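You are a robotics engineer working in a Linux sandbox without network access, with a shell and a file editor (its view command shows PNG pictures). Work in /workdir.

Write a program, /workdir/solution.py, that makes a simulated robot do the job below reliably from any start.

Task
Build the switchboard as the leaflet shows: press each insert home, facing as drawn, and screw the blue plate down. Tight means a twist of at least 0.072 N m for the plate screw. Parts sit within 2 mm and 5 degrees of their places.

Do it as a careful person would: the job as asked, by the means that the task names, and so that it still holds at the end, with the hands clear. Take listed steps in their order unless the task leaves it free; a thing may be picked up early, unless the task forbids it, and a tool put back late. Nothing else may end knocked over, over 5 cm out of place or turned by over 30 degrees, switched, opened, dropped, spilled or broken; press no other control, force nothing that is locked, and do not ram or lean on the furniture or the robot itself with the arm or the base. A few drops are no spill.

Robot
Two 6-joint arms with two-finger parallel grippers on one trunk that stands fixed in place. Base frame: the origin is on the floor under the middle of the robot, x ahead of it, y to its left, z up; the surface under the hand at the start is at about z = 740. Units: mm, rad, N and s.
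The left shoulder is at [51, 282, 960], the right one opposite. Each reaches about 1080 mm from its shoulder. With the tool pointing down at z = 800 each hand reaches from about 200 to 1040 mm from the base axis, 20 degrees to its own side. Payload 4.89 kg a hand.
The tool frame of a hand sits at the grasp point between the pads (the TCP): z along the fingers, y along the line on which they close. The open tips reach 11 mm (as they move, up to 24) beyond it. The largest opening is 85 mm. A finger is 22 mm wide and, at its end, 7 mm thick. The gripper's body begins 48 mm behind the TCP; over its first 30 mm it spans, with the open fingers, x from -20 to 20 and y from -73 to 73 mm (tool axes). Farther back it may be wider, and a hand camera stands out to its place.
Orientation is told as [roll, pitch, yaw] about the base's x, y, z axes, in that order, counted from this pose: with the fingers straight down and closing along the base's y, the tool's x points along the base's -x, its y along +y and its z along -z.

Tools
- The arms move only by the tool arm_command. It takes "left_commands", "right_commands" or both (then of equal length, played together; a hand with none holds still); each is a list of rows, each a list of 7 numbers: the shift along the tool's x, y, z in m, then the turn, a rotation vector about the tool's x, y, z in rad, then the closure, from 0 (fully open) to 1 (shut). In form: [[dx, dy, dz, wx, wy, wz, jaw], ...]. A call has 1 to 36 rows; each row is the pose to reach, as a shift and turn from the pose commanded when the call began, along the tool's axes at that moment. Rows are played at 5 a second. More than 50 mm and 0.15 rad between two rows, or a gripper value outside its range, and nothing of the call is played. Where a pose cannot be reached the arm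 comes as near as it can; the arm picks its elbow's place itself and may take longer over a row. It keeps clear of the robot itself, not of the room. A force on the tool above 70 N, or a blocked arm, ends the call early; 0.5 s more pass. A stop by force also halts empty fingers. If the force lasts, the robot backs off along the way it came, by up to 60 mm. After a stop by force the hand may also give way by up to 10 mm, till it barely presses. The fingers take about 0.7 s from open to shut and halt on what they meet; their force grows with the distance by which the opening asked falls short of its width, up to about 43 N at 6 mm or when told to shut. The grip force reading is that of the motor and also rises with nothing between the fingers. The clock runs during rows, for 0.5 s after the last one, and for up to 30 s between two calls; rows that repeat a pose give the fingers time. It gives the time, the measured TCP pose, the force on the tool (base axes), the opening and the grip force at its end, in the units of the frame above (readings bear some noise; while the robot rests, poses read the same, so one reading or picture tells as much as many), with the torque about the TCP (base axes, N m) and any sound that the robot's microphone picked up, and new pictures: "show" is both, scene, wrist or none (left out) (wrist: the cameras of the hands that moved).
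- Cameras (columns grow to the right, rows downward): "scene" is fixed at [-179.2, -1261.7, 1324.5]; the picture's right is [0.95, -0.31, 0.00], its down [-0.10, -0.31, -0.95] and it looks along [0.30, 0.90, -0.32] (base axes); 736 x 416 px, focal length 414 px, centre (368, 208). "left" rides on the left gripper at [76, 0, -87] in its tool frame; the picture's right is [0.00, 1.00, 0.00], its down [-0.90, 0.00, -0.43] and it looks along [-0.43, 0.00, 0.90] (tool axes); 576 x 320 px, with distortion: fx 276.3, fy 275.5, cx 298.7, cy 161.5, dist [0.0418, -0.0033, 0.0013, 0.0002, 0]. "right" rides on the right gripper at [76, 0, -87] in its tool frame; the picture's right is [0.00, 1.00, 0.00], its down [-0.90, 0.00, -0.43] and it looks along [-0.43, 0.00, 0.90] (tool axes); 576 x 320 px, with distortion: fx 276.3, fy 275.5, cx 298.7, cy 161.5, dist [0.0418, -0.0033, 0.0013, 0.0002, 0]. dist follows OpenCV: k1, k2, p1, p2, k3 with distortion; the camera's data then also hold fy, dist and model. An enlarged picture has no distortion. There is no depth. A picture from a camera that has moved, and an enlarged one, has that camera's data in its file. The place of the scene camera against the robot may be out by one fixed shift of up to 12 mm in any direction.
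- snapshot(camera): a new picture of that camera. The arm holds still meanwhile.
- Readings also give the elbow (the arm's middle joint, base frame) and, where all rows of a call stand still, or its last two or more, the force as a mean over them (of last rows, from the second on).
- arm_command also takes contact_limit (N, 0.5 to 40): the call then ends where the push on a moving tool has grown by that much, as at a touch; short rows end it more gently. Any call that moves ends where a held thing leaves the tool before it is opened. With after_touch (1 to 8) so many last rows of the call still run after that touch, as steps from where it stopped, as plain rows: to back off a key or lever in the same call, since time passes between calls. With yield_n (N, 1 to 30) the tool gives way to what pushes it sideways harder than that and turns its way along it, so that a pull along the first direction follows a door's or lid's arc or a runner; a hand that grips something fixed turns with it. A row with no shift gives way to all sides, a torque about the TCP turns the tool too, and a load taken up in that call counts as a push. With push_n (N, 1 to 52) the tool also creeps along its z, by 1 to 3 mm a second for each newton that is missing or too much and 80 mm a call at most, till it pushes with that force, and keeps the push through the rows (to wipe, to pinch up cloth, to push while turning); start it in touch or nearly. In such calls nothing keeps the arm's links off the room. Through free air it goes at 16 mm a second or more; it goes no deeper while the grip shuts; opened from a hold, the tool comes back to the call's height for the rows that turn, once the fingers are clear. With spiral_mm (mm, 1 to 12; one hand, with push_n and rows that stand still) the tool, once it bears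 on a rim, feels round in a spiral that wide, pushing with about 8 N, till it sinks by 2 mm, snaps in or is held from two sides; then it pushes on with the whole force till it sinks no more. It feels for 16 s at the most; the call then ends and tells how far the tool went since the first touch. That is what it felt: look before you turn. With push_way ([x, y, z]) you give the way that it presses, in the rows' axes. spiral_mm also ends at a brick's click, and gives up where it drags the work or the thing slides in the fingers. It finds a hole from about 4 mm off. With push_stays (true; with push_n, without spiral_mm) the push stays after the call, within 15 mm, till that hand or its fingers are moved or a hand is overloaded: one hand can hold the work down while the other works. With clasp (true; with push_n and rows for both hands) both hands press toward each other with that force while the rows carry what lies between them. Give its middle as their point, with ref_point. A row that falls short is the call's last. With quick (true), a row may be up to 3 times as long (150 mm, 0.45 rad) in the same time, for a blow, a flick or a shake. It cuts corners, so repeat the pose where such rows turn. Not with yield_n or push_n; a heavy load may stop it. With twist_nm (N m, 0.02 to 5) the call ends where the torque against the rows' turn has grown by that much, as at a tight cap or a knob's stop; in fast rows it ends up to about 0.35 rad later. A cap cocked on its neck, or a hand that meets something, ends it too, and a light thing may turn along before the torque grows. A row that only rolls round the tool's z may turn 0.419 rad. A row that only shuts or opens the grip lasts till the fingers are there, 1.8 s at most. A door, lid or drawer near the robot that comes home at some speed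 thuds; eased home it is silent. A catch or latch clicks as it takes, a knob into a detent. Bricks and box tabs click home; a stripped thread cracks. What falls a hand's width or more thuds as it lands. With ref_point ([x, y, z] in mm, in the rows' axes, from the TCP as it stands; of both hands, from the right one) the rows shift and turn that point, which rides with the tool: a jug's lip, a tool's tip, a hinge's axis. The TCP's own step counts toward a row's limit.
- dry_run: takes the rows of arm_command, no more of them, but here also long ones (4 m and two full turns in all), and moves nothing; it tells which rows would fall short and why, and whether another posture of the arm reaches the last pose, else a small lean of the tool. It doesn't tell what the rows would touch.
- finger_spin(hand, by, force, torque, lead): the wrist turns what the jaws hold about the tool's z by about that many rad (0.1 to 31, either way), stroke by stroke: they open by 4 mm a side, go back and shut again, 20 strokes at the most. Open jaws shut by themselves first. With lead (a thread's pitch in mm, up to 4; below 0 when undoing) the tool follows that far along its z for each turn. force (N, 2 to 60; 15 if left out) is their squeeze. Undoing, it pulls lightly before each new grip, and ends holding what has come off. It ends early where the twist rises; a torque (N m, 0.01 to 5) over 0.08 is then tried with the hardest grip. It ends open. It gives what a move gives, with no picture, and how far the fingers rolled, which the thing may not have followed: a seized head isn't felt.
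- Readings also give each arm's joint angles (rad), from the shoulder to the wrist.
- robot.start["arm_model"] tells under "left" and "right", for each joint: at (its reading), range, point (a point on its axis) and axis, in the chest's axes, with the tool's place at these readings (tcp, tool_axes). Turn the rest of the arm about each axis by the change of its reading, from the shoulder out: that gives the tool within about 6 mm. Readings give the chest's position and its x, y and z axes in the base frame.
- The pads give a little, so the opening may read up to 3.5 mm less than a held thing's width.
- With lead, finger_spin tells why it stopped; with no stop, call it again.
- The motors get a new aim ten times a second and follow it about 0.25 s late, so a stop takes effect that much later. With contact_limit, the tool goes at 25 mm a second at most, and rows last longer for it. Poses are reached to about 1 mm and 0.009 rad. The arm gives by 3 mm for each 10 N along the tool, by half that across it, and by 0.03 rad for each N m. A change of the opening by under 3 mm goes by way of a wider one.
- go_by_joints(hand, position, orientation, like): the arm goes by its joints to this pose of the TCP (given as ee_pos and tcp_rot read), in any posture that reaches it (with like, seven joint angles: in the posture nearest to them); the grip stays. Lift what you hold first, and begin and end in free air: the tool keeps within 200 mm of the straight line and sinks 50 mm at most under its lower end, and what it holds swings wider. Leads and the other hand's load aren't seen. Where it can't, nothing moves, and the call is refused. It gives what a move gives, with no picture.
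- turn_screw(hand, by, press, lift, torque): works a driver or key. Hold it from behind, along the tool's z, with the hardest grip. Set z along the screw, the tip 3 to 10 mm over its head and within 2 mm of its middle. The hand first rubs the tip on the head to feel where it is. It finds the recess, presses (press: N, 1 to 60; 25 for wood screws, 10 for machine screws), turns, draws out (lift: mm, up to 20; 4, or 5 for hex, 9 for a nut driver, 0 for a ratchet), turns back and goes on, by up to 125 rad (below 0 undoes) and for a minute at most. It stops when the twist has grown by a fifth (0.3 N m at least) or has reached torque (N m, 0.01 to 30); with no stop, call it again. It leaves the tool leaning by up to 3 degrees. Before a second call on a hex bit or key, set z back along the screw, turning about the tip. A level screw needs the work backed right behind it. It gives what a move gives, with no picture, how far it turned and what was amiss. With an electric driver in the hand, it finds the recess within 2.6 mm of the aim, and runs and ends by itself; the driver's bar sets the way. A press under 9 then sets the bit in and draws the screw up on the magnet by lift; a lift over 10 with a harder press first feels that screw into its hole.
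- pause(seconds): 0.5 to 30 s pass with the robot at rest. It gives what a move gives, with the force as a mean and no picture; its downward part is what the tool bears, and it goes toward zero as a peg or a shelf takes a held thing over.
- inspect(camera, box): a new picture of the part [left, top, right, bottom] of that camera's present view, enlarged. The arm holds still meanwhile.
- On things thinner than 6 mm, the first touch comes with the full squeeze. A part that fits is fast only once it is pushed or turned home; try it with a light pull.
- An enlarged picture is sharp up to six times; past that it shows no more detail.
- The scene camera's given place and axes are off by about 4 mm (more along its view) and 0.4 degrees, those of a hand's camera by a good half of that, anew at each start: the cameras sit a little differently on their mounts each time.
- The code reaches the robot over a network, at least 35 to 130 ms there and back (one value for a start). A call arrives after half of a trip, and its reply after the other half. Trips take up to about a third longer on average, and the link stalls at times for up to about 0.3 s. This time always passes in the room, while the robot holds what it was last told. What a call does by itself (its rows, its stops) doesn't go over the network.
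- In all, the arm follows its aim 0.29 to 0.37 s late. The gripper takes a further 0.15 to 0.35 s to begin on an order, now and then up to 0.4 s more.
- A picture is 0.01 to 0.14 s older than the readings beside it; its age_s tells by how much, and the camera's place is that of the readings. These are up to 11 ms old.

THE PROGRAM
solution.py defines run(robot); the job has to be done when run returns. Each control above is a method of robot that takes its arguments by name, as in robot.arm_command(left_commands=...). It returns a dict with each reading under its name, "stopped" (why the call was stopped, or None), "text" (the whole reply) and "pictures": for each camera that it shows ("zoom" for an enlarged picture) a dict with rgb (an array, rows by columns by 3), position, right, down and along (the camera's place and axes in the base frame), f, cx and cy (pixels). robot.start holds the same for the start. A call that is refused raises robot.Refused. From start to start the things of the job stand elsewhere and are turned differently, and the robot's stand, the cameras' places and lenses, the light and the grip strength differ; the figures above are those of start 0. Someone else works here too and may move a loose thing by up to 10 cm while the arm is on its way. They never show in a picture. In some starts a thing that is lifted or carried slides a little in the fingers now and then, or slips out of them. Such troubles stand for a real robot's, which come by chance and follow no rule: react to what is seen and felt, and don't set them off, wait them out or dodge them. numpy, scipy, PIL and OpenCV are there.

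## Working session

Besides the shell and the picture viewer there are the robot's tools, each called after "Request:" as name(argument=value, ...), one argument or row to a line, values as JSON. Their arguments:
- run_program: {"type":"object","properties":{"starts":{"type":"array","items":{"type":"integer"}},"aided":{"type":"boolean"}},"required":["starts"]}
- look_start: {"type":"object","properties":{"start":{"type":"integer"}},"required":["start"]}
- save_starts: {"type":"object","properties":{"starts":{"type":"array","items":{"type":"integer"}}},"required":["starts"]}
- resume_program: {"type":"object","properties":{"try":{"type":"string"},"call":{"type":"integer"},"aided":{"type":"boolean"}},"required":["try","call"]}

Start 0 reads:
t: 0.0
left_ee_pos: [632.1, 248.1, 1023.5]
left_tcp_rot: [0.0, 0.0, 0.0]
left_ft_force: [-0.6, 0.4, 0.1]
left_ft_torque: [-0.01, 0.0, 0.0]
left_gripper_width: 85.1
left_finger_force: 0.0
left_joint angles: [0.065, 0.248, 0.0, 1.597, 1.845, 1.571, 0.065]
left_elbow: [161.7, 406.2, 1373.2]
right_ee_pos: [653.5, -368.3, 1048.1]
right_tcp_rot: [-0.002, 0.0, 0.0]
right_ft_force: [-0.5, 0.6, -0.3]
right_ft_torque: [-0.02, -0.02, 0.01]
right_gripper_width: 85.0
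right_finger_force: 0.1
right_joint angles: [-0.138, 0.232, 0.0, 1.555, 1.787, 1.573, -0.14]
right_elbow: [159.8, -428.0, 1375.5]
chest position: [-0.0, -0.2, 960.2]
chest axes: [[1.0, -0.0002, 0.0], [0.0002, 1.0, 0.0], [0.0, 0.0, 1.0]]
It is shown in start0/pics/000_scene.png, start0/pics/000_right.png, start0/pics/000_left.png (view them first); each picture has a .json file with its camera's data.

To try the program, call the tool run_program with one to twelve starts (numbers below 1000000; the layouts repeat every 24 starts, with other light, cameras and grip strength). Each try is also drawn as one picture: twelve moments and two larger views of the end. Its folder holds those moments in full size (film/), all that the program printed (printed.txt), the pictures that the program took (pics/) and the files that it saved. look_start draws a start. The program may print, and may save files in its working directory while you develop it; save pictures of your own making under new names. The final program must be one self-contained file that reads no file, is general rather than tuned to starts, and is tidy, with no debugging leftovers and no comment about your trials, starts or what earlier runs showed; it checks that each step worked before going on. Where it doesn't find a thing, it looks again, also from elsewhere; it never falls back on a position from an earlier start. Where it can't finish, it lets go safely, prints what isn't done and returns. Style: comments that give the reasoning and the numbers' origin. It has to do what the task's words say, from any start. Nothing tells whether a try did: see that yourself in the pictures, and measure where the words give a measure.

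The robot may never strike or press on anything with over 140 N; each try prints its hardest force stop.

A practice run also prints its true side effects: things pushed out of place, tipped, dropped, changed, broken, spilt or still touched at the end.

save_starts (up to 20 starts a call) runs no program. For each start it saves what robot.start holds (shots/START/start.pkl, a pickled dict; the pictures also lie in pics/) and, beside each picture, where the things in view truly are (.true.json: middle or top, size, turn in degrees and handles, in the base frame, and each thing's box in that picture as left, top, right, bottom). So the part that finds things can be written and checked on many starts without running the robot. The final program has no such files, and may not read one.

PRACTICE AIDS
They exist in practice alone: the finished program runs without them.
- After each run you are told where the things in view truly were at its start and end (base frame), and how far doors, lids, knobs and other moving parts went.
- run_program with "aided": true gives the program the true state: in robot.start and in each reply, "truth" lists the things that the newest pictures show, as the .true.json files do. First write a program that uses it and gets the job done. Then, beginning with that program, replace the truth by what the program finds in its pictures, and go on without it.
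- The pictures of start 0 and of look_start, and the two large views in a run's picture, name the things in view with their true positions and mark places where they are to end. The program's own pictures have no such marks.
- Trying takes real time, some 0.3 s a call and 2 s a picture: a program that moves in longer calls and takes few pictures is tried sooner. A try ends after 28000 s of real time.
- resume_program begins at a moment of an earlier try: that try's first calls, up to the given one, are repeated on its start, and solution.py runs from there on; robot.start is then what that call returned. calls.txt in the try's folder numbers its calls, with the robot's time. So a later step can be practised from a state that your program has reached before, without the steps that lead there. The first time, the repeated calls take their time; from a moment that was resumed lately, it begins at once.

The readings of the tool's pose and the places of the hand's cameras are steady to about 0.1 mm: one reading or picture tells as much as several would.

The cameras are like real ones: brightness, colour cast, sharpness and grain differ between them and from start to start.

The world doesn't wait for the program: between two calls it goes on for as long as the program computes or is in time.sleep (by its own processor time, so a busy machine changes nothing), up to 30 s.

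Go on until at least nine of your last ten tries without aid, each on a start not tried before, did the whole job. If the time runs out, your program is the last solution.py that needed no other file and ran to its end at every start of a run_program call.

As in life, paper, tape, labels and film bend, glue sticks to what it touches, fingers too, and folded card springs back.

```bash
cd /workdir; ls -laR . | head -50; cat start0/pics/*.json; nproc; python3 -V
```

```text
.:
total 16
drwxr-xr-x  4 agent agent 4096 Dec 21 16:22 .
drwxr-xr-x 22 root  root  4096 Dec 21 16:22 ..
drwxr-xr-x  2 agent agent 4096 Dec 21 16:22 pics
drwxr-xr-x  3 agent agent 4096 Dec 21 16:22 start0

./pics:
total 8
drwxr-xr-x 2 agent agent 4096 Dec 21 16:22 .
drwxr-xr-x 4 agent agent 4096 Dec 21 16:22 ..

./start0:
total 12
drwxr-xr-x 3 agent agent 4096 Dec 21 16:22 .
drwxr-xr-x 4 agent agent 4096 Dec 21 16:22 ..
drwxr-xr-x 2 agent agent 4096 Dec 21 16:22 pics

./start0/pics:
total 984
drwxr-xr-x 2 agent agent   4096 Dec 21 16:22 .
drwxr-xr-x 3 agent agent   4096 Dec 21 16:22 ..
-rw-r--r-- 1 agent agent    272 Jan  1  1970 000_left.json
-rw-r--r-- 1 agent agent 262525 Jan  1  1970 000_left.png
-rw-r--r-- 1 agent agent    271 Jan  1  1970 000_right.json
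-rw-r--r-- 1 agent agent 246511 Jan  1  1970 000_right.png
-rw-r--r-- 1 agent agent    198 Jan  1  1970 000_scene.json
-rw-r--r-- 1 agent agent 470496 Jan  1  1970 000_scene.png
{"position": [556.4, 249.2, 1111.4], "right": [0.0016, 1.0, -0.0003], "down": [0.9024, -0.0013, 0.4308], "along": [0.4308, -0.001, -0.9024], "f": 276.3, "cx": 298.7, "cy": 161.5, "fy": 275.5, "dist": [0.0418, -0.0033, 0.0013, 0.0002, 0], "model": "radial", "age_s": 0.133}{"position": [577.3, -367.9, 1135.9], "right": [0.0011, 1.0, -0.0028], "down": [0.902, 0.0003, 0.4317], "along": [0.4317, -0.0031, -0.902], "f": 276.3, "cx": 298.7, "cy": 161.5, "fy": 275.5, "dist": [0.0418, -0.0033, 0.0013, 0.0002, 0], "model": "radial", "age_s": 0.116}{"position": [-179.2, -1261.7, 1324.5], "right": [0.9497, -0.3131, 0.0], "down": [-0.1015, -0.3078, -0.946], "along": [0.2962, 0.8984, -0.3241], "f": 413.7, "cx": 368.0, "cy": 208.0, "age_s": 0.118}2
Python 3.13.15
```

View /workdir/start0/pics/000_scene.png

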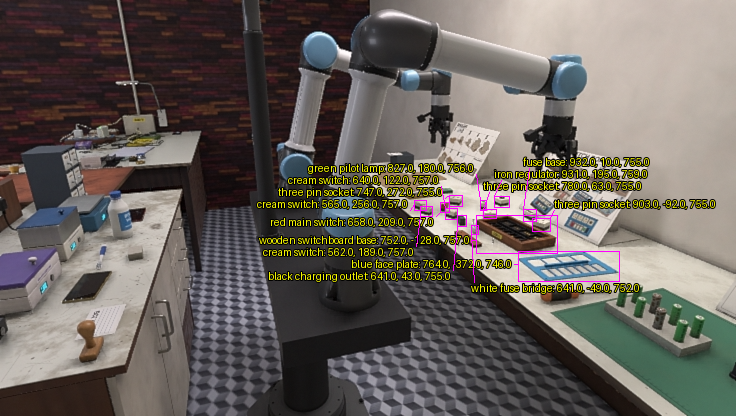

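View /workdir/start0/pics/000_right.png

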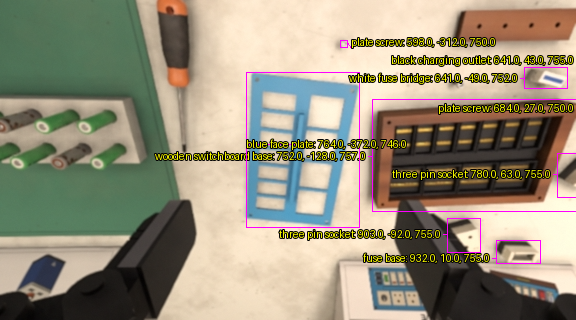

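View /workdir/start0/pics/000_left.png

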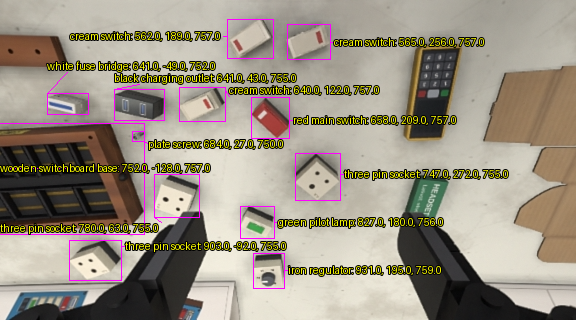

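Request:
save_starts(
  starts=[0,1,2,3,4,5,6,7,8,9,10,11],
)

```text
shots/0: start.pkl, pics/000_scene.true.json, pics/000_right.true.json, pics/000_left.true.json
shots/1: start.pkl, pics/000_scene.true.json, pics/000_right.true.json, pics/000_left.true.json
shots/2: start.pkl, pics/000_scene.true.json, pics/000_right.true.json, pics/000_left.true.json
shots/3: start.pkl, pics/000_scene.true.json, pics/000_right.true.json, pics/000_left.true.json
shots/4: start.pkl, pics/000_scene.true.json, pics/000_right.true.json, pics/000_left.true.json
shots/5: start.pkl, pics/000_scene.true.json, pics/000_right.true.json, pics/000_left.true.json
shots/6: start.pkl, pics/000_scene.true.json, pics/000_right.true.json, pics/000_left.true.json
shots/7: start.pkl, pics/000_scene.true.json, pics/000_right.true.json, pics/000_left.true.json
shots/8: start.pkl, pics/000_scene.true.json, pics/000_right.true.json, pics/000_left.true.json
shots/9: start.pkl, pics/000_scene.true.json, pics/000_right.true.json, pics/000_left.true.json
shots/10: start.pkl, pics/000_scene.true.json, pics/000_right.true.json, pics/000_left.true.json
shots/11: start.pkl, pics/000_scene.true.json, pics/000_right.true.json, pics/000_left.true.json
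```

Request:
look_start(
  start=1,
)

```text
t: 0.0
left_ee_pos: [681.9, 229.3, 1033.2]
left_tcp_rot: [0.0, 0.0, 0.0]
left_ft_force: [0.5, 0.2, -0.7]
left_ft_torque: [-0.01, -0.01, -0.03]
left_gripper_width: 85.2
left_finger_force: 0.1
left_joint angles: [0.091, 0.368, 0.0, 1.41, 1.778, 1.571, 0.089]
left_elbow: [210.2, 398.3, 1356.8]
right_ee_pos: [527.1, -190.3, 1040.3]
right_tcp_rot: [0.0, 0.0, 0.0]
right_ft_force: [-0.6, 0.8, -0.5]
right_ft_torque: [0.02, -0.05, -0.01]
right_gripper_width: 85.1
right_finger_force: 0.1
right_joint angles: [0.197, 0.058, 0.0, 1.775, 1.834, 1.571, 0.197]
right_elbow: [82.5, -409.2, 1382.8]
chest position: [-0.0, 0.0, 960.0]
chest axes: [[1.0, -0.0002, 0.0], [0.0002, 1.0, 0.0], [0.0, 0.0, 1.0]]
pictures: runs/002_start1/pics/000_scene.png, runs/002_start1/pics/000_right.png, runs/002_start1/pics/000_left.png
```

```bash
cd /workdir; ls -R shots/0; cat shots/0/pics/000_scene.true.json; echo; cat shots/0/pics/000_right.true.json; echo; cat shots/0/pics/000_left.true.json; python3 -c "
import pickle
d=pickle.load(open('shots/0/start.pkl','rb'))
for k,v in d.items():
    if k=='pictures':
        for c,p in v.items(): print(c,{a:(b.shape if a=='rgb' else b) for a,b in p.items()})
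    else: print(k,repr(v))
"; pip list 2>/dev/null
```

```text
shots/0:
pics
start.pkl

shots/0/pics:
000_left.json
000_left.png
000_left.true.json
000_right.json
000_right.png
000_right.true.json
000_scene.json
000_scene.png
000_scene.true.json
{"time_s": 0.0, "things": [{"name": "wooden switchboard base", "centre": [752.0, -128.0, 757.0], "size": [244.0, 148.0, 34.0], "yaw": -86.0, "tilt": 0, "foot_top_z": [740.0, 774.0], "box": [476, 215, 557, 253]}, {"name": "blue face plate", "centre": [764.0, -372.0, 746.0], "size": [244.0, 148.0, 12.0], "yaw": -6.0, "tilt": 0, "foot_top_z": [740.0, 752.0], "box": [518, 251, 619, 281]}, {"name": "three pin socket", "centre": [780.0, 63.0, 755.0], "size": [45.0, 45.0, 30.0], "yaw": 155.0, "tilt": 0, "foot_top_z": [740.0, 770.0], "box": [483, 209, 496, 218]}, {"name": "three pin socket", "centre": [747.0, 272.0, 755.0], "size": [45.0, 45.0, 30.0], "yaw": -133.0, "tilt": 0, "foot_top_z": [740.0, 770.0], "box": [449, 195, 462, 206]}, {"name": "three pin socket", "centre": [903.0, -92.0, 755.0], "size": [45.0, 45.0, 30.0], "yaw": -69.0, "tilt": 0, "foot_top_z": [740.0, 770.0], "box": [532, 218, 550, 231]}, {"name": "iron regulator", "centre": [931.0, 195.0, 759.0], "size": [45.0, 45.0, 39.0], "yaw": -175.0, "tilt": 0, "foot_top_z": [740.0, 779.0], "box": [494, 196, 509, 207]}, {"name": "fuse base", "centre": [932.0, 10.0, 755.0], "size": [22.0, 45.0, 30.0], "yaw": 180.0, "tilt": 0, "foot_top_z": [740.0, 770.0], "box": [523, 209, 536, 221]}, {"name": "red main switch", "centre": [658.0, 209.0, 757.0], "size": [22.0, 45.0, 34.0], "yaw": 134.0, "tilt": 0, "foot_top_z": [740.0, 774.0], "box": [440, 202, 449, 212]}, {"name": "cream switch", "centre": [640.0, 122.0, 757.0], "size": [22.0, 45.0, 34.0], "yaw": 23.0, "tilt": 0, "foot_top_z": [740.0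, 774.0], "box": [445, 208, 457, 219]}, {"name": "cream switch", "centre": [562.0, 189.0, 757.0], "size": [22.0, 45.0, 34.0], "yaw": -151.0, "tilt": 0, "foot_top_z": [740.0, 774.0], "box": [420, 206, 432, 216]}, {"name": "cream switch", "centre": [565.0, 256.0, 757.0], "size": [22.0, 45.0, 34.0], "yaw": 20.0, "tilt": 0, "foot_top_z": [740.0, 774.0], "box": [414, 200, 426, 210]}, {"name": "green pilot lamp", "centre": [827.0, 180.0, 756.0], "size": [22.0, 45.0, 32.0], "yaw": -30.0, "tilt": 0, "foot_top_z": [740.0, 772.0], "box": [480, 200, 486, 210]}, {"name": "black charging outlet", "centre": [641.0, 43.0, 755.0], "size": [22.0, 45.0, 30.0], "yaw": -14.0, "tilt": 0, "foot_top_z": [740.0, 770.0], "box": [457, 215, 466, 226]}, {"name": "white fuse bridge", "centre": [641.0, -49.0, 752.0], "size": [14.0, 32.0, 24.0], "yaw": -15.0, "tilt": 0, "foot_top_z": [740.0, 764.0], "box": [471, 225, 478, 234]}, {"name": "plate screw", "centre": [598.0, -312.0, 750.0], "size": [9.0, 9.0, 20.0], "yaw": 46.0, "tilt": 0, "foot_top_z": [740.0, 760.0]}, {"name": "plate screw", "centre": [684.0, 27.0, 750.0], "size": [9.0, 9.0, 20.0], "yaw": 26.0, "tilt": 0, "foot_top_z": [740.0, 760.0]}]}
{"time_s": 0.0, "things": [{"name": "wooden switchboard base", "centre": [752.0, -128.0, 757.0], "size": [244.0, 148.0, 34.0], "yaw": -86.0, "tilt": 0, "foot_top_z": [740.0, 774.0], "box": [372, 99, 581, 211]}, {"name": "blue face plate", "centre": [764.0, -372.0, 746.0], "size": [244.0, 148.0, 12.0], "yaw": -6.0, "tilt": 0, "foot_top_z": [740.0, 752.0], "box": [246, 72, 359, 227]}, {"name": "three pin socket", "centre": [780.0, 63.0, 755.0], "size": [45.0, 45.0, 30.0], "yaw": 155.0, "tilt": 0, "foot_top_z": [740.0, 770.0], "box": [557, 153, 600, 197]}, {"name": "three pin socket", "centre": [747.0, 272.0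, 755.0], "size": [45.0, 45.0, 30.0], "yaw": -133.0, "tilt": 0, "foot_top_z": [740.0, 770.0]}, {"name": "three pin socket", "centre": [903.0, -92.0, 755.0], "size": [45.0, 45.0, 30.0], "yaw": -69.0, "tilt": 0, "foot_top_z": [740.0, 770.0], "box": [447, 218, 480, 252]}, {"name": "iron regulator", "centre": [931.0, 195.0, 759.0], "size": [45.0, 45.0, 39.0], "yaw": -175.0, "tilt": 0, "foot_top_z": [740.0, 779.0]}, {"name": "fuse base", "centre": [932.0, 10.0, 755.0], "size": [22.0, 45.0, 30.0], "yaw": 180.0, "tilt": 0, "foot_top_z": [740.0, 770.0], "box": [496, 240, 540, 263]}, {"name": "red main switch", "centre": [658.0, 209.0, 757.0], "size": [22.0, 45.0, 34.0], "yaw": 134.0, "tilt": 0, "foot_top_z": [740.0, 774.0]}, {"name": "cream switch", "centre": [640.0, 122.0, 757.0], "size": [22.0, 45.0, 34.0], "yaw": 23.0, "tilt": 0, "foot_top_z": [740.0, 774.0]}, {"name": "cream switch", "centre": [562.0, 189.0, 757.0], "size": [22.0, 45.0, 34.0], "yaw": -151.0, "tilt": 0, "foot_top_z": [740.0, 774.0]}, {"name": "cream switch", "centre": [565.0, 256.0, 757.0], "size": [22.0, 45.0, 34.0], "yaw": 20.0, "tilt": 0, "foot_top_z": [740.0, 774.0]}, {"name": "green pilot lamp", "centre": [827.0, 180.0, 756.0], "size": [22.0, 45.0, 32.0], "yaw": -30.0, "tilt": 0, "foot_top_z": [740.0, 772.0]}, {"name": "black charging outlet", "centre": [641.0, 43.0, 755.0], "size": [22.0, 45.0, 30.0], "yaw": -14.0, "tilt": 0, "foot_top_z": [740.0, 770.0], "box": [591, 68, 600, 82]}, {"name": "white fuse bridge", "centre": [641.0, -49.0, 752.0], "size": [14.0, 32.0, 24.0], "yaw": -15.0, "tilt": 0, "foot_top_z": [740.0, 764.0], "box": [524, 67, 567, 88]}, {"name": "plate screw", "centre": [598.0, -312.0, 750.0], "size": [9.0, 9.0, 20.0], "yaw": 46.0, "tilt": 0, "foot_top_z": [740.0, 760.0], "box": [340, 40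, 347, 47]}, {"name": "plate screw", "centre": [684.0, 27.0, 750.0], "size": [9.0, 9.0, 20.0], "yaw": 26.0, "tilt": 0, "foot_top_z": [740.0, 760.0], "box": [582, 106, 600, 115]}]}
{"time_s": 0.0, "things": [{"name": "wooden switchboard base", "centre": [752.0, -128.0, 757.0], "size": [244.0, 148.0, 34.0], "yaw": -86.0, "tilt": 0, "foot_top_z": [740.0, 774.0], "box": [-2, 123, 144, 234]}, {"name": "blue face plate", "centre": [764.0, -372.0, 746.0], "size": [244.0, 148.0, 12.0], "yaw": -6.0, "tilt": 0, "foot_top_z": [740.0, 752.0]}, {"name": "three pin socket", "centre": [780.0, 63.0, 755.0], "size": [45.0, 45.0, 30.0], "yaw": 155.0, "tilt": 0, "foot_top_z": [740.0, 770.0], "box": [154, 174, 199, 217]}, {"name": "three pin socket", "centre": [747.0, 272.0, 755.0], "size": [45.0, 45.0, 30.0], "yaw": -133.0, "tilt": 0, "foot_top_z": [740.0, 770.0], "box": [295, 153, 340, 200]}, {"name": "three pin socket", "centre": [903.0, -92.0, 755.0], "size": [45.0, 45.0, 30.0], "yaw": -69.0, "tilt": 0, "foot_top_z": [740.0, 770.0], "box": [69, 240, 121, 280]}, {"name": "iron regulator", "centre": [931.0, 195.0, 759.0], "size": [45.0, 45.0, 39.0], "yaw": -175.0, "tilt": 0, "foot_top_z": [740.0, 779.0], "box": [253, 253, 284, 288]}, {"name": "fuse base", "centre": [932.0, 10.0, 755.0], "size": [22.0, 45.0, 30.0], "yaw": 180.0, "tilt": 0, "foot_top_z": [740.0, 770.0]}, {"name": "red main switch", "centre": [658.0, 209.0, 757.0], "size": [22.0, 45.0, 34.0], "yaw": 134.0, "tilt": 0, "foot_top_z": [740.0, 774.0], "box": [251, 97, 289, 138]}, {"name": "cream switch", "centre": [640.0, 122.0, 757.0], "size": [22.0, 45.0, 34.0], "yaw": 23.0, "tilt": 0, "foot_top_z": [740.0, 774.0], "box": [179, 87, 225, 121]}, {"name": "cream switch", "centre": [562.0, 189.0, 757.0], "size": [22.0, 45.0, 34.0],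 "yaw": -151.0, "tilt": 0, "foot_top_z": [740.0, 774.0], "box": [227, 19, 273, 58]}, {"name": "cream switch", "centre": [565.0, 256.0, 757.0], "size": [22.0, 45.0, 34.0], "yaw": 20.0, "tilt": 0, "foot_top_z": [740.0, 774.0], "box": [287, 24, 330, 59]}, {"name": "green pilot lamp", "centre": [827.0, 180.0, 756.0], "size": [22.0, 45.0, 32.0], "yaw": -30.0, "tilt": 0, "foot_top_z": [740.0, 772.0], "box": [240, 206, 274, 238]}, {"name": "black charging outlet", "centre": [641.0, 43.0, 755.0], "size": [22.0, 45.0, 30.0], "yaw": -14.0, "tilt": 0, "foot_top_z": [740.0, 770.0], "box": [114, 89, 164, 120]}, {"name": "white fuse bridge", "centre": [641.0, -49.0, 752.0], "size": [14.0, 32.0, 24.0], "yaw": -15.0, "tilt": 0, "foot_top_z": [740.0, 764.0], "box": [47, 93, 88, 114]}, {"name": "plate screw", "centre": [598.0, -312.0, 750.0], "size": [9.0, 9.0, 20.0], "yaw": 46.0, "tilt": 0, "foot_top_z": [740.0, 760.0]}, {"name": "plate screw", "centre": [684.0, 27.0, 750.0], "size": [9.0, 9.0, 20.0], "yaw": 26.0, "tilt": 0, "foot_top_z": [740.0, 760.0], "box": [132, 131, 144, 141]}]}stopped None
text 't: 0.0\nleft_ee_pos: [632.1, 248.1, 1023.5]\nleft_tcp_rot: [0.0, 0.0, 0.0]\nleft_ft_force: [-0.6, 0.4, 0.1]\nleft_ft_torque: [-0.01, 0.0, 0.0]\nleft_gripper_width: 85.1\nleft_finger_force: 0.0\nleft_joint angles: [0.065, 0.248, 0.0, 1.597, 1.845, 1.571, 0.065]\nleft_elbow: [161.7, 406.2, 1373.2]\nright_ee_pos: [653.5, -368.3, 1048.1]\nright_tcp_rot: [-0.002, 0.0, 0.0]\nright_ft_force: [-0.5, 0.6, -0.3]\nright_ft_torque: [-0.02, -0.02, 0.01]\nright_gripper_width: 85.0\nright_finger_force: 0.1\nright_joint angles: [-0.138, 0.232, 0.0, 1.555, 1.787, 1.573, -0.14]\nright_elbow: [159.8, -428.0, 1375.5]\nchest position: [-0.0, -0.2, 960.2]\nchest axes: [[1.0, -0.0002, 0.0], [0.0002, 1.0, 0.0], [0.0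, 0.0, 1.0]]'
t 0.0
left_ee_pos [632.1, 248.1, 1023.5]
left_tcp_rot [0.0, 0.0, 0.0]
left_ft_force [-0.6, 0.4, 0.1]
left_ft_torque [-0.01, 0.0, 0.0]
left_gripper_width 85.1
left_finger_force 0.0
left_joint angles [0.065, 0.248, 0.0, 1.597, 1.845, 1.571, 0.065]
left_elbow [161.7, 406.2, 1373.2]
right_ee_pos [653.5, -368.3, 1048.1]
right_tcp_rot [-0.002, 0.0, 0.0]
right_ft_force [-0.5, 0.6, -0.3]
right_ft_torque [-0.02, -0.02, 0.01]
right_gripper_width 85.0
right_finger_force 0.1
right_joint angles [-0.138, 0.232, 0.0, 1.555, 1.787, 1.573, -0.14]
right_elbow [159.8, -428.0, 1375.5]
chest position [-0.0, -0.2, 960.2]
chest axes [[1.0, -0.0002, 0.0], [0.0002, 1.0, 0.0], [0.0, 0.0, 1.0]]
scene {'position': array([ -179.2, -1261.7,  1324.5]), 'right': array([ 0.9497, -0.3131,  0.    ]), 'down': array([-0.1015, -0.3078, -0.946 ]), 'along': array([ 0.2962,  0.8984, -0.3241]), 'f': 413.7, 'cx': 368.0, 'cy': 208.0, 'age_s': 0.118, 'rgb': (416, 736, 3)}
right {'position': array([ 577.3, -367.9, 1135.9]), 'right': array([ 0.0011,  1.    , -0.0028]), 'down': array([9.020e-01, 3.000e-04, 4.317e-01]), 'along': array([ 0.4317, -0.0031, -0.902 ]), 'f': 276.3, 'cx': 298.7, 'cy': 161.5, 'fy': 275.5, 'dist': array([ 0.0418, -0.0033,  0.0013,  0.0002,  0.    ]), 'model': 'radial', 'age_s': 0.116, 'rgb': (320, 576, 3)}
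left {'position': array([ 556.4,  249.2, 1111.4]), 'right': array([ 1.6e-03,  1.0e+00, -3.0e-04]), 'down': array([ 0.9024, -0.0013,  0.4308]), 'along': array([ 0.4308, -0.001 , -0.9024]), 'f': 276.3, 'cx': 298.7, 'cy': 161.5, 'fy': 275.5, 'dist': array([ 0.0418, -0.0033,  0.0013,  0.0002,  0.    ]), 'model': 'radial', 'age_s': 0.133, 'rgb': (320, 576, 3)}
arm_model {'left': {'at': [0.0651, 0.24871, 0.0, 1.59663, 1.84534, 1.5708, 0.06493], 'range': [[-2.96706, 2.96706], [-1.65806, 1.95477], [0.0, 0.0], [0.03491, 2.86234], [-1.15192, 4.76475], [-2.96706, 2.96706], [-3.05433, 3.05433]], 'point': [[60.0, 420.0, 0.0], [51.0, 282.3, 0.0], [51.0, 282.3, 0.0], [163.9, 406.2, 411.9], [540.5, 381.7, 305.7], [532.2, 254.9, 305.7], [632.0, 248.4, 205.7]], 'axis': [[0.0, 0.0, -1.0], [0.0651, 0.9979, 0.0], [0.0, 0.0, 0.0], [0.0651, 0.9979, 0.0], [-0.0651, -0.9979, 0.0], [0.9979, -0.0651, 0.0], [0.0, 0.0001, 1.0]], 'slides': [False, False, False, False, False, False, False], 'tcp': [632.0, 248.4, 63.6], 'tool_axes': [[-1.0, 0.0002, 0.0], [0.0002, 1.0, -0.0001], [0.0, -0.0001, -1.0]]}, 'right': {'at': [-0.13875, 0.23143, 0.0, 1.55439, 1.78704, 1.57324, -0.1391], 'range': [[-2.96706, 2.96706], [-1.65806, 1.95477], [0.0, 0.0], [0.03491, 2.86234], [-1.15192, 4.76475], [-2.96706, 2.96706], [-3.05433, 3.05433]], 'point': [[60.0, -420.0, 0.0], [79.1, -283.3, 0.0], [79.1, -283.3, 0.0], [157.5, -426.5, 413.7], [536.8, -479.5, 330.0], [554.3, -353.7, 330.0], [653.5, -367.8, 230.2]], 'axis': [[0.0, 0.0, 1.0], [0.1383, 0.9904, 0.0], [0.0, 0.0, 0.0], [0.1383, 0.9904, 0.0], [-0.1383, -0.9904, 0.0], [-0.9904, 0.1383, -0.0012], [0.0008, -0.0025, -1.0]], 'slides': [False, False, False, False, False, False, False], 'tcp': [653.6, -368.2, 88.1], 'tool_axes': [[-1.0, -0.0003, -0.0008], [-0.0003, 1.0, -0.0025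], [0.0008, -0.0025, -1.0]]}}
```

Request:
save_starts(
  starts=[12,13,14,15,16,17,18,19,20,21,22,23],
)

```text
shots/12: start.pkl, pics/000_scene.true.json, pics/000_right.true.json, pics/000_left.true.json
shots/13: start.pkl, pics/000_scene.true.json, pics/000_right.true.json, pics/000_left.true.json
shots/14: start.pkl, pics/000_scene.true.json, pics/000_right.true.json, pics/000_left.true.json
shots/15: start.pkl, pics/000_scene.true.json, pics/000_right.true.json, pics/000_left.true.json
shots/16: start.pkl, pics/000_scene.true.json, pics/000_right.true.json, pics/000_left.true.json
shots/17: start.pkl, pics/000_scene.true.json, pics/000_right.true.json, pics/000_left.true.json
shots/18: start.pkl, pics/000_scene.true.json, pics/000_right.true.json, pics/000_left.true.json
shots/19: start.pkl, pics/000_scene.true.json, pics/000_right.true.json, pics/000_left.true.json
shots/20: start.pkl, pics/000_scene.true.json, pics/000_right.true.json, pics/000_left.true.json
shots/21: start.pkl, pics/000_scene.true.json, pics/000_right.true.json, pics/000_left.true.json
shots/22: start.pkl, pics/000_scene.true.json, pics/000_right.true.json, pics/000_left.true.json
shots/23: start.pkl, pics/000_scene.true.json, pics/000_right.true.json, pics/000_left.true.json
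```

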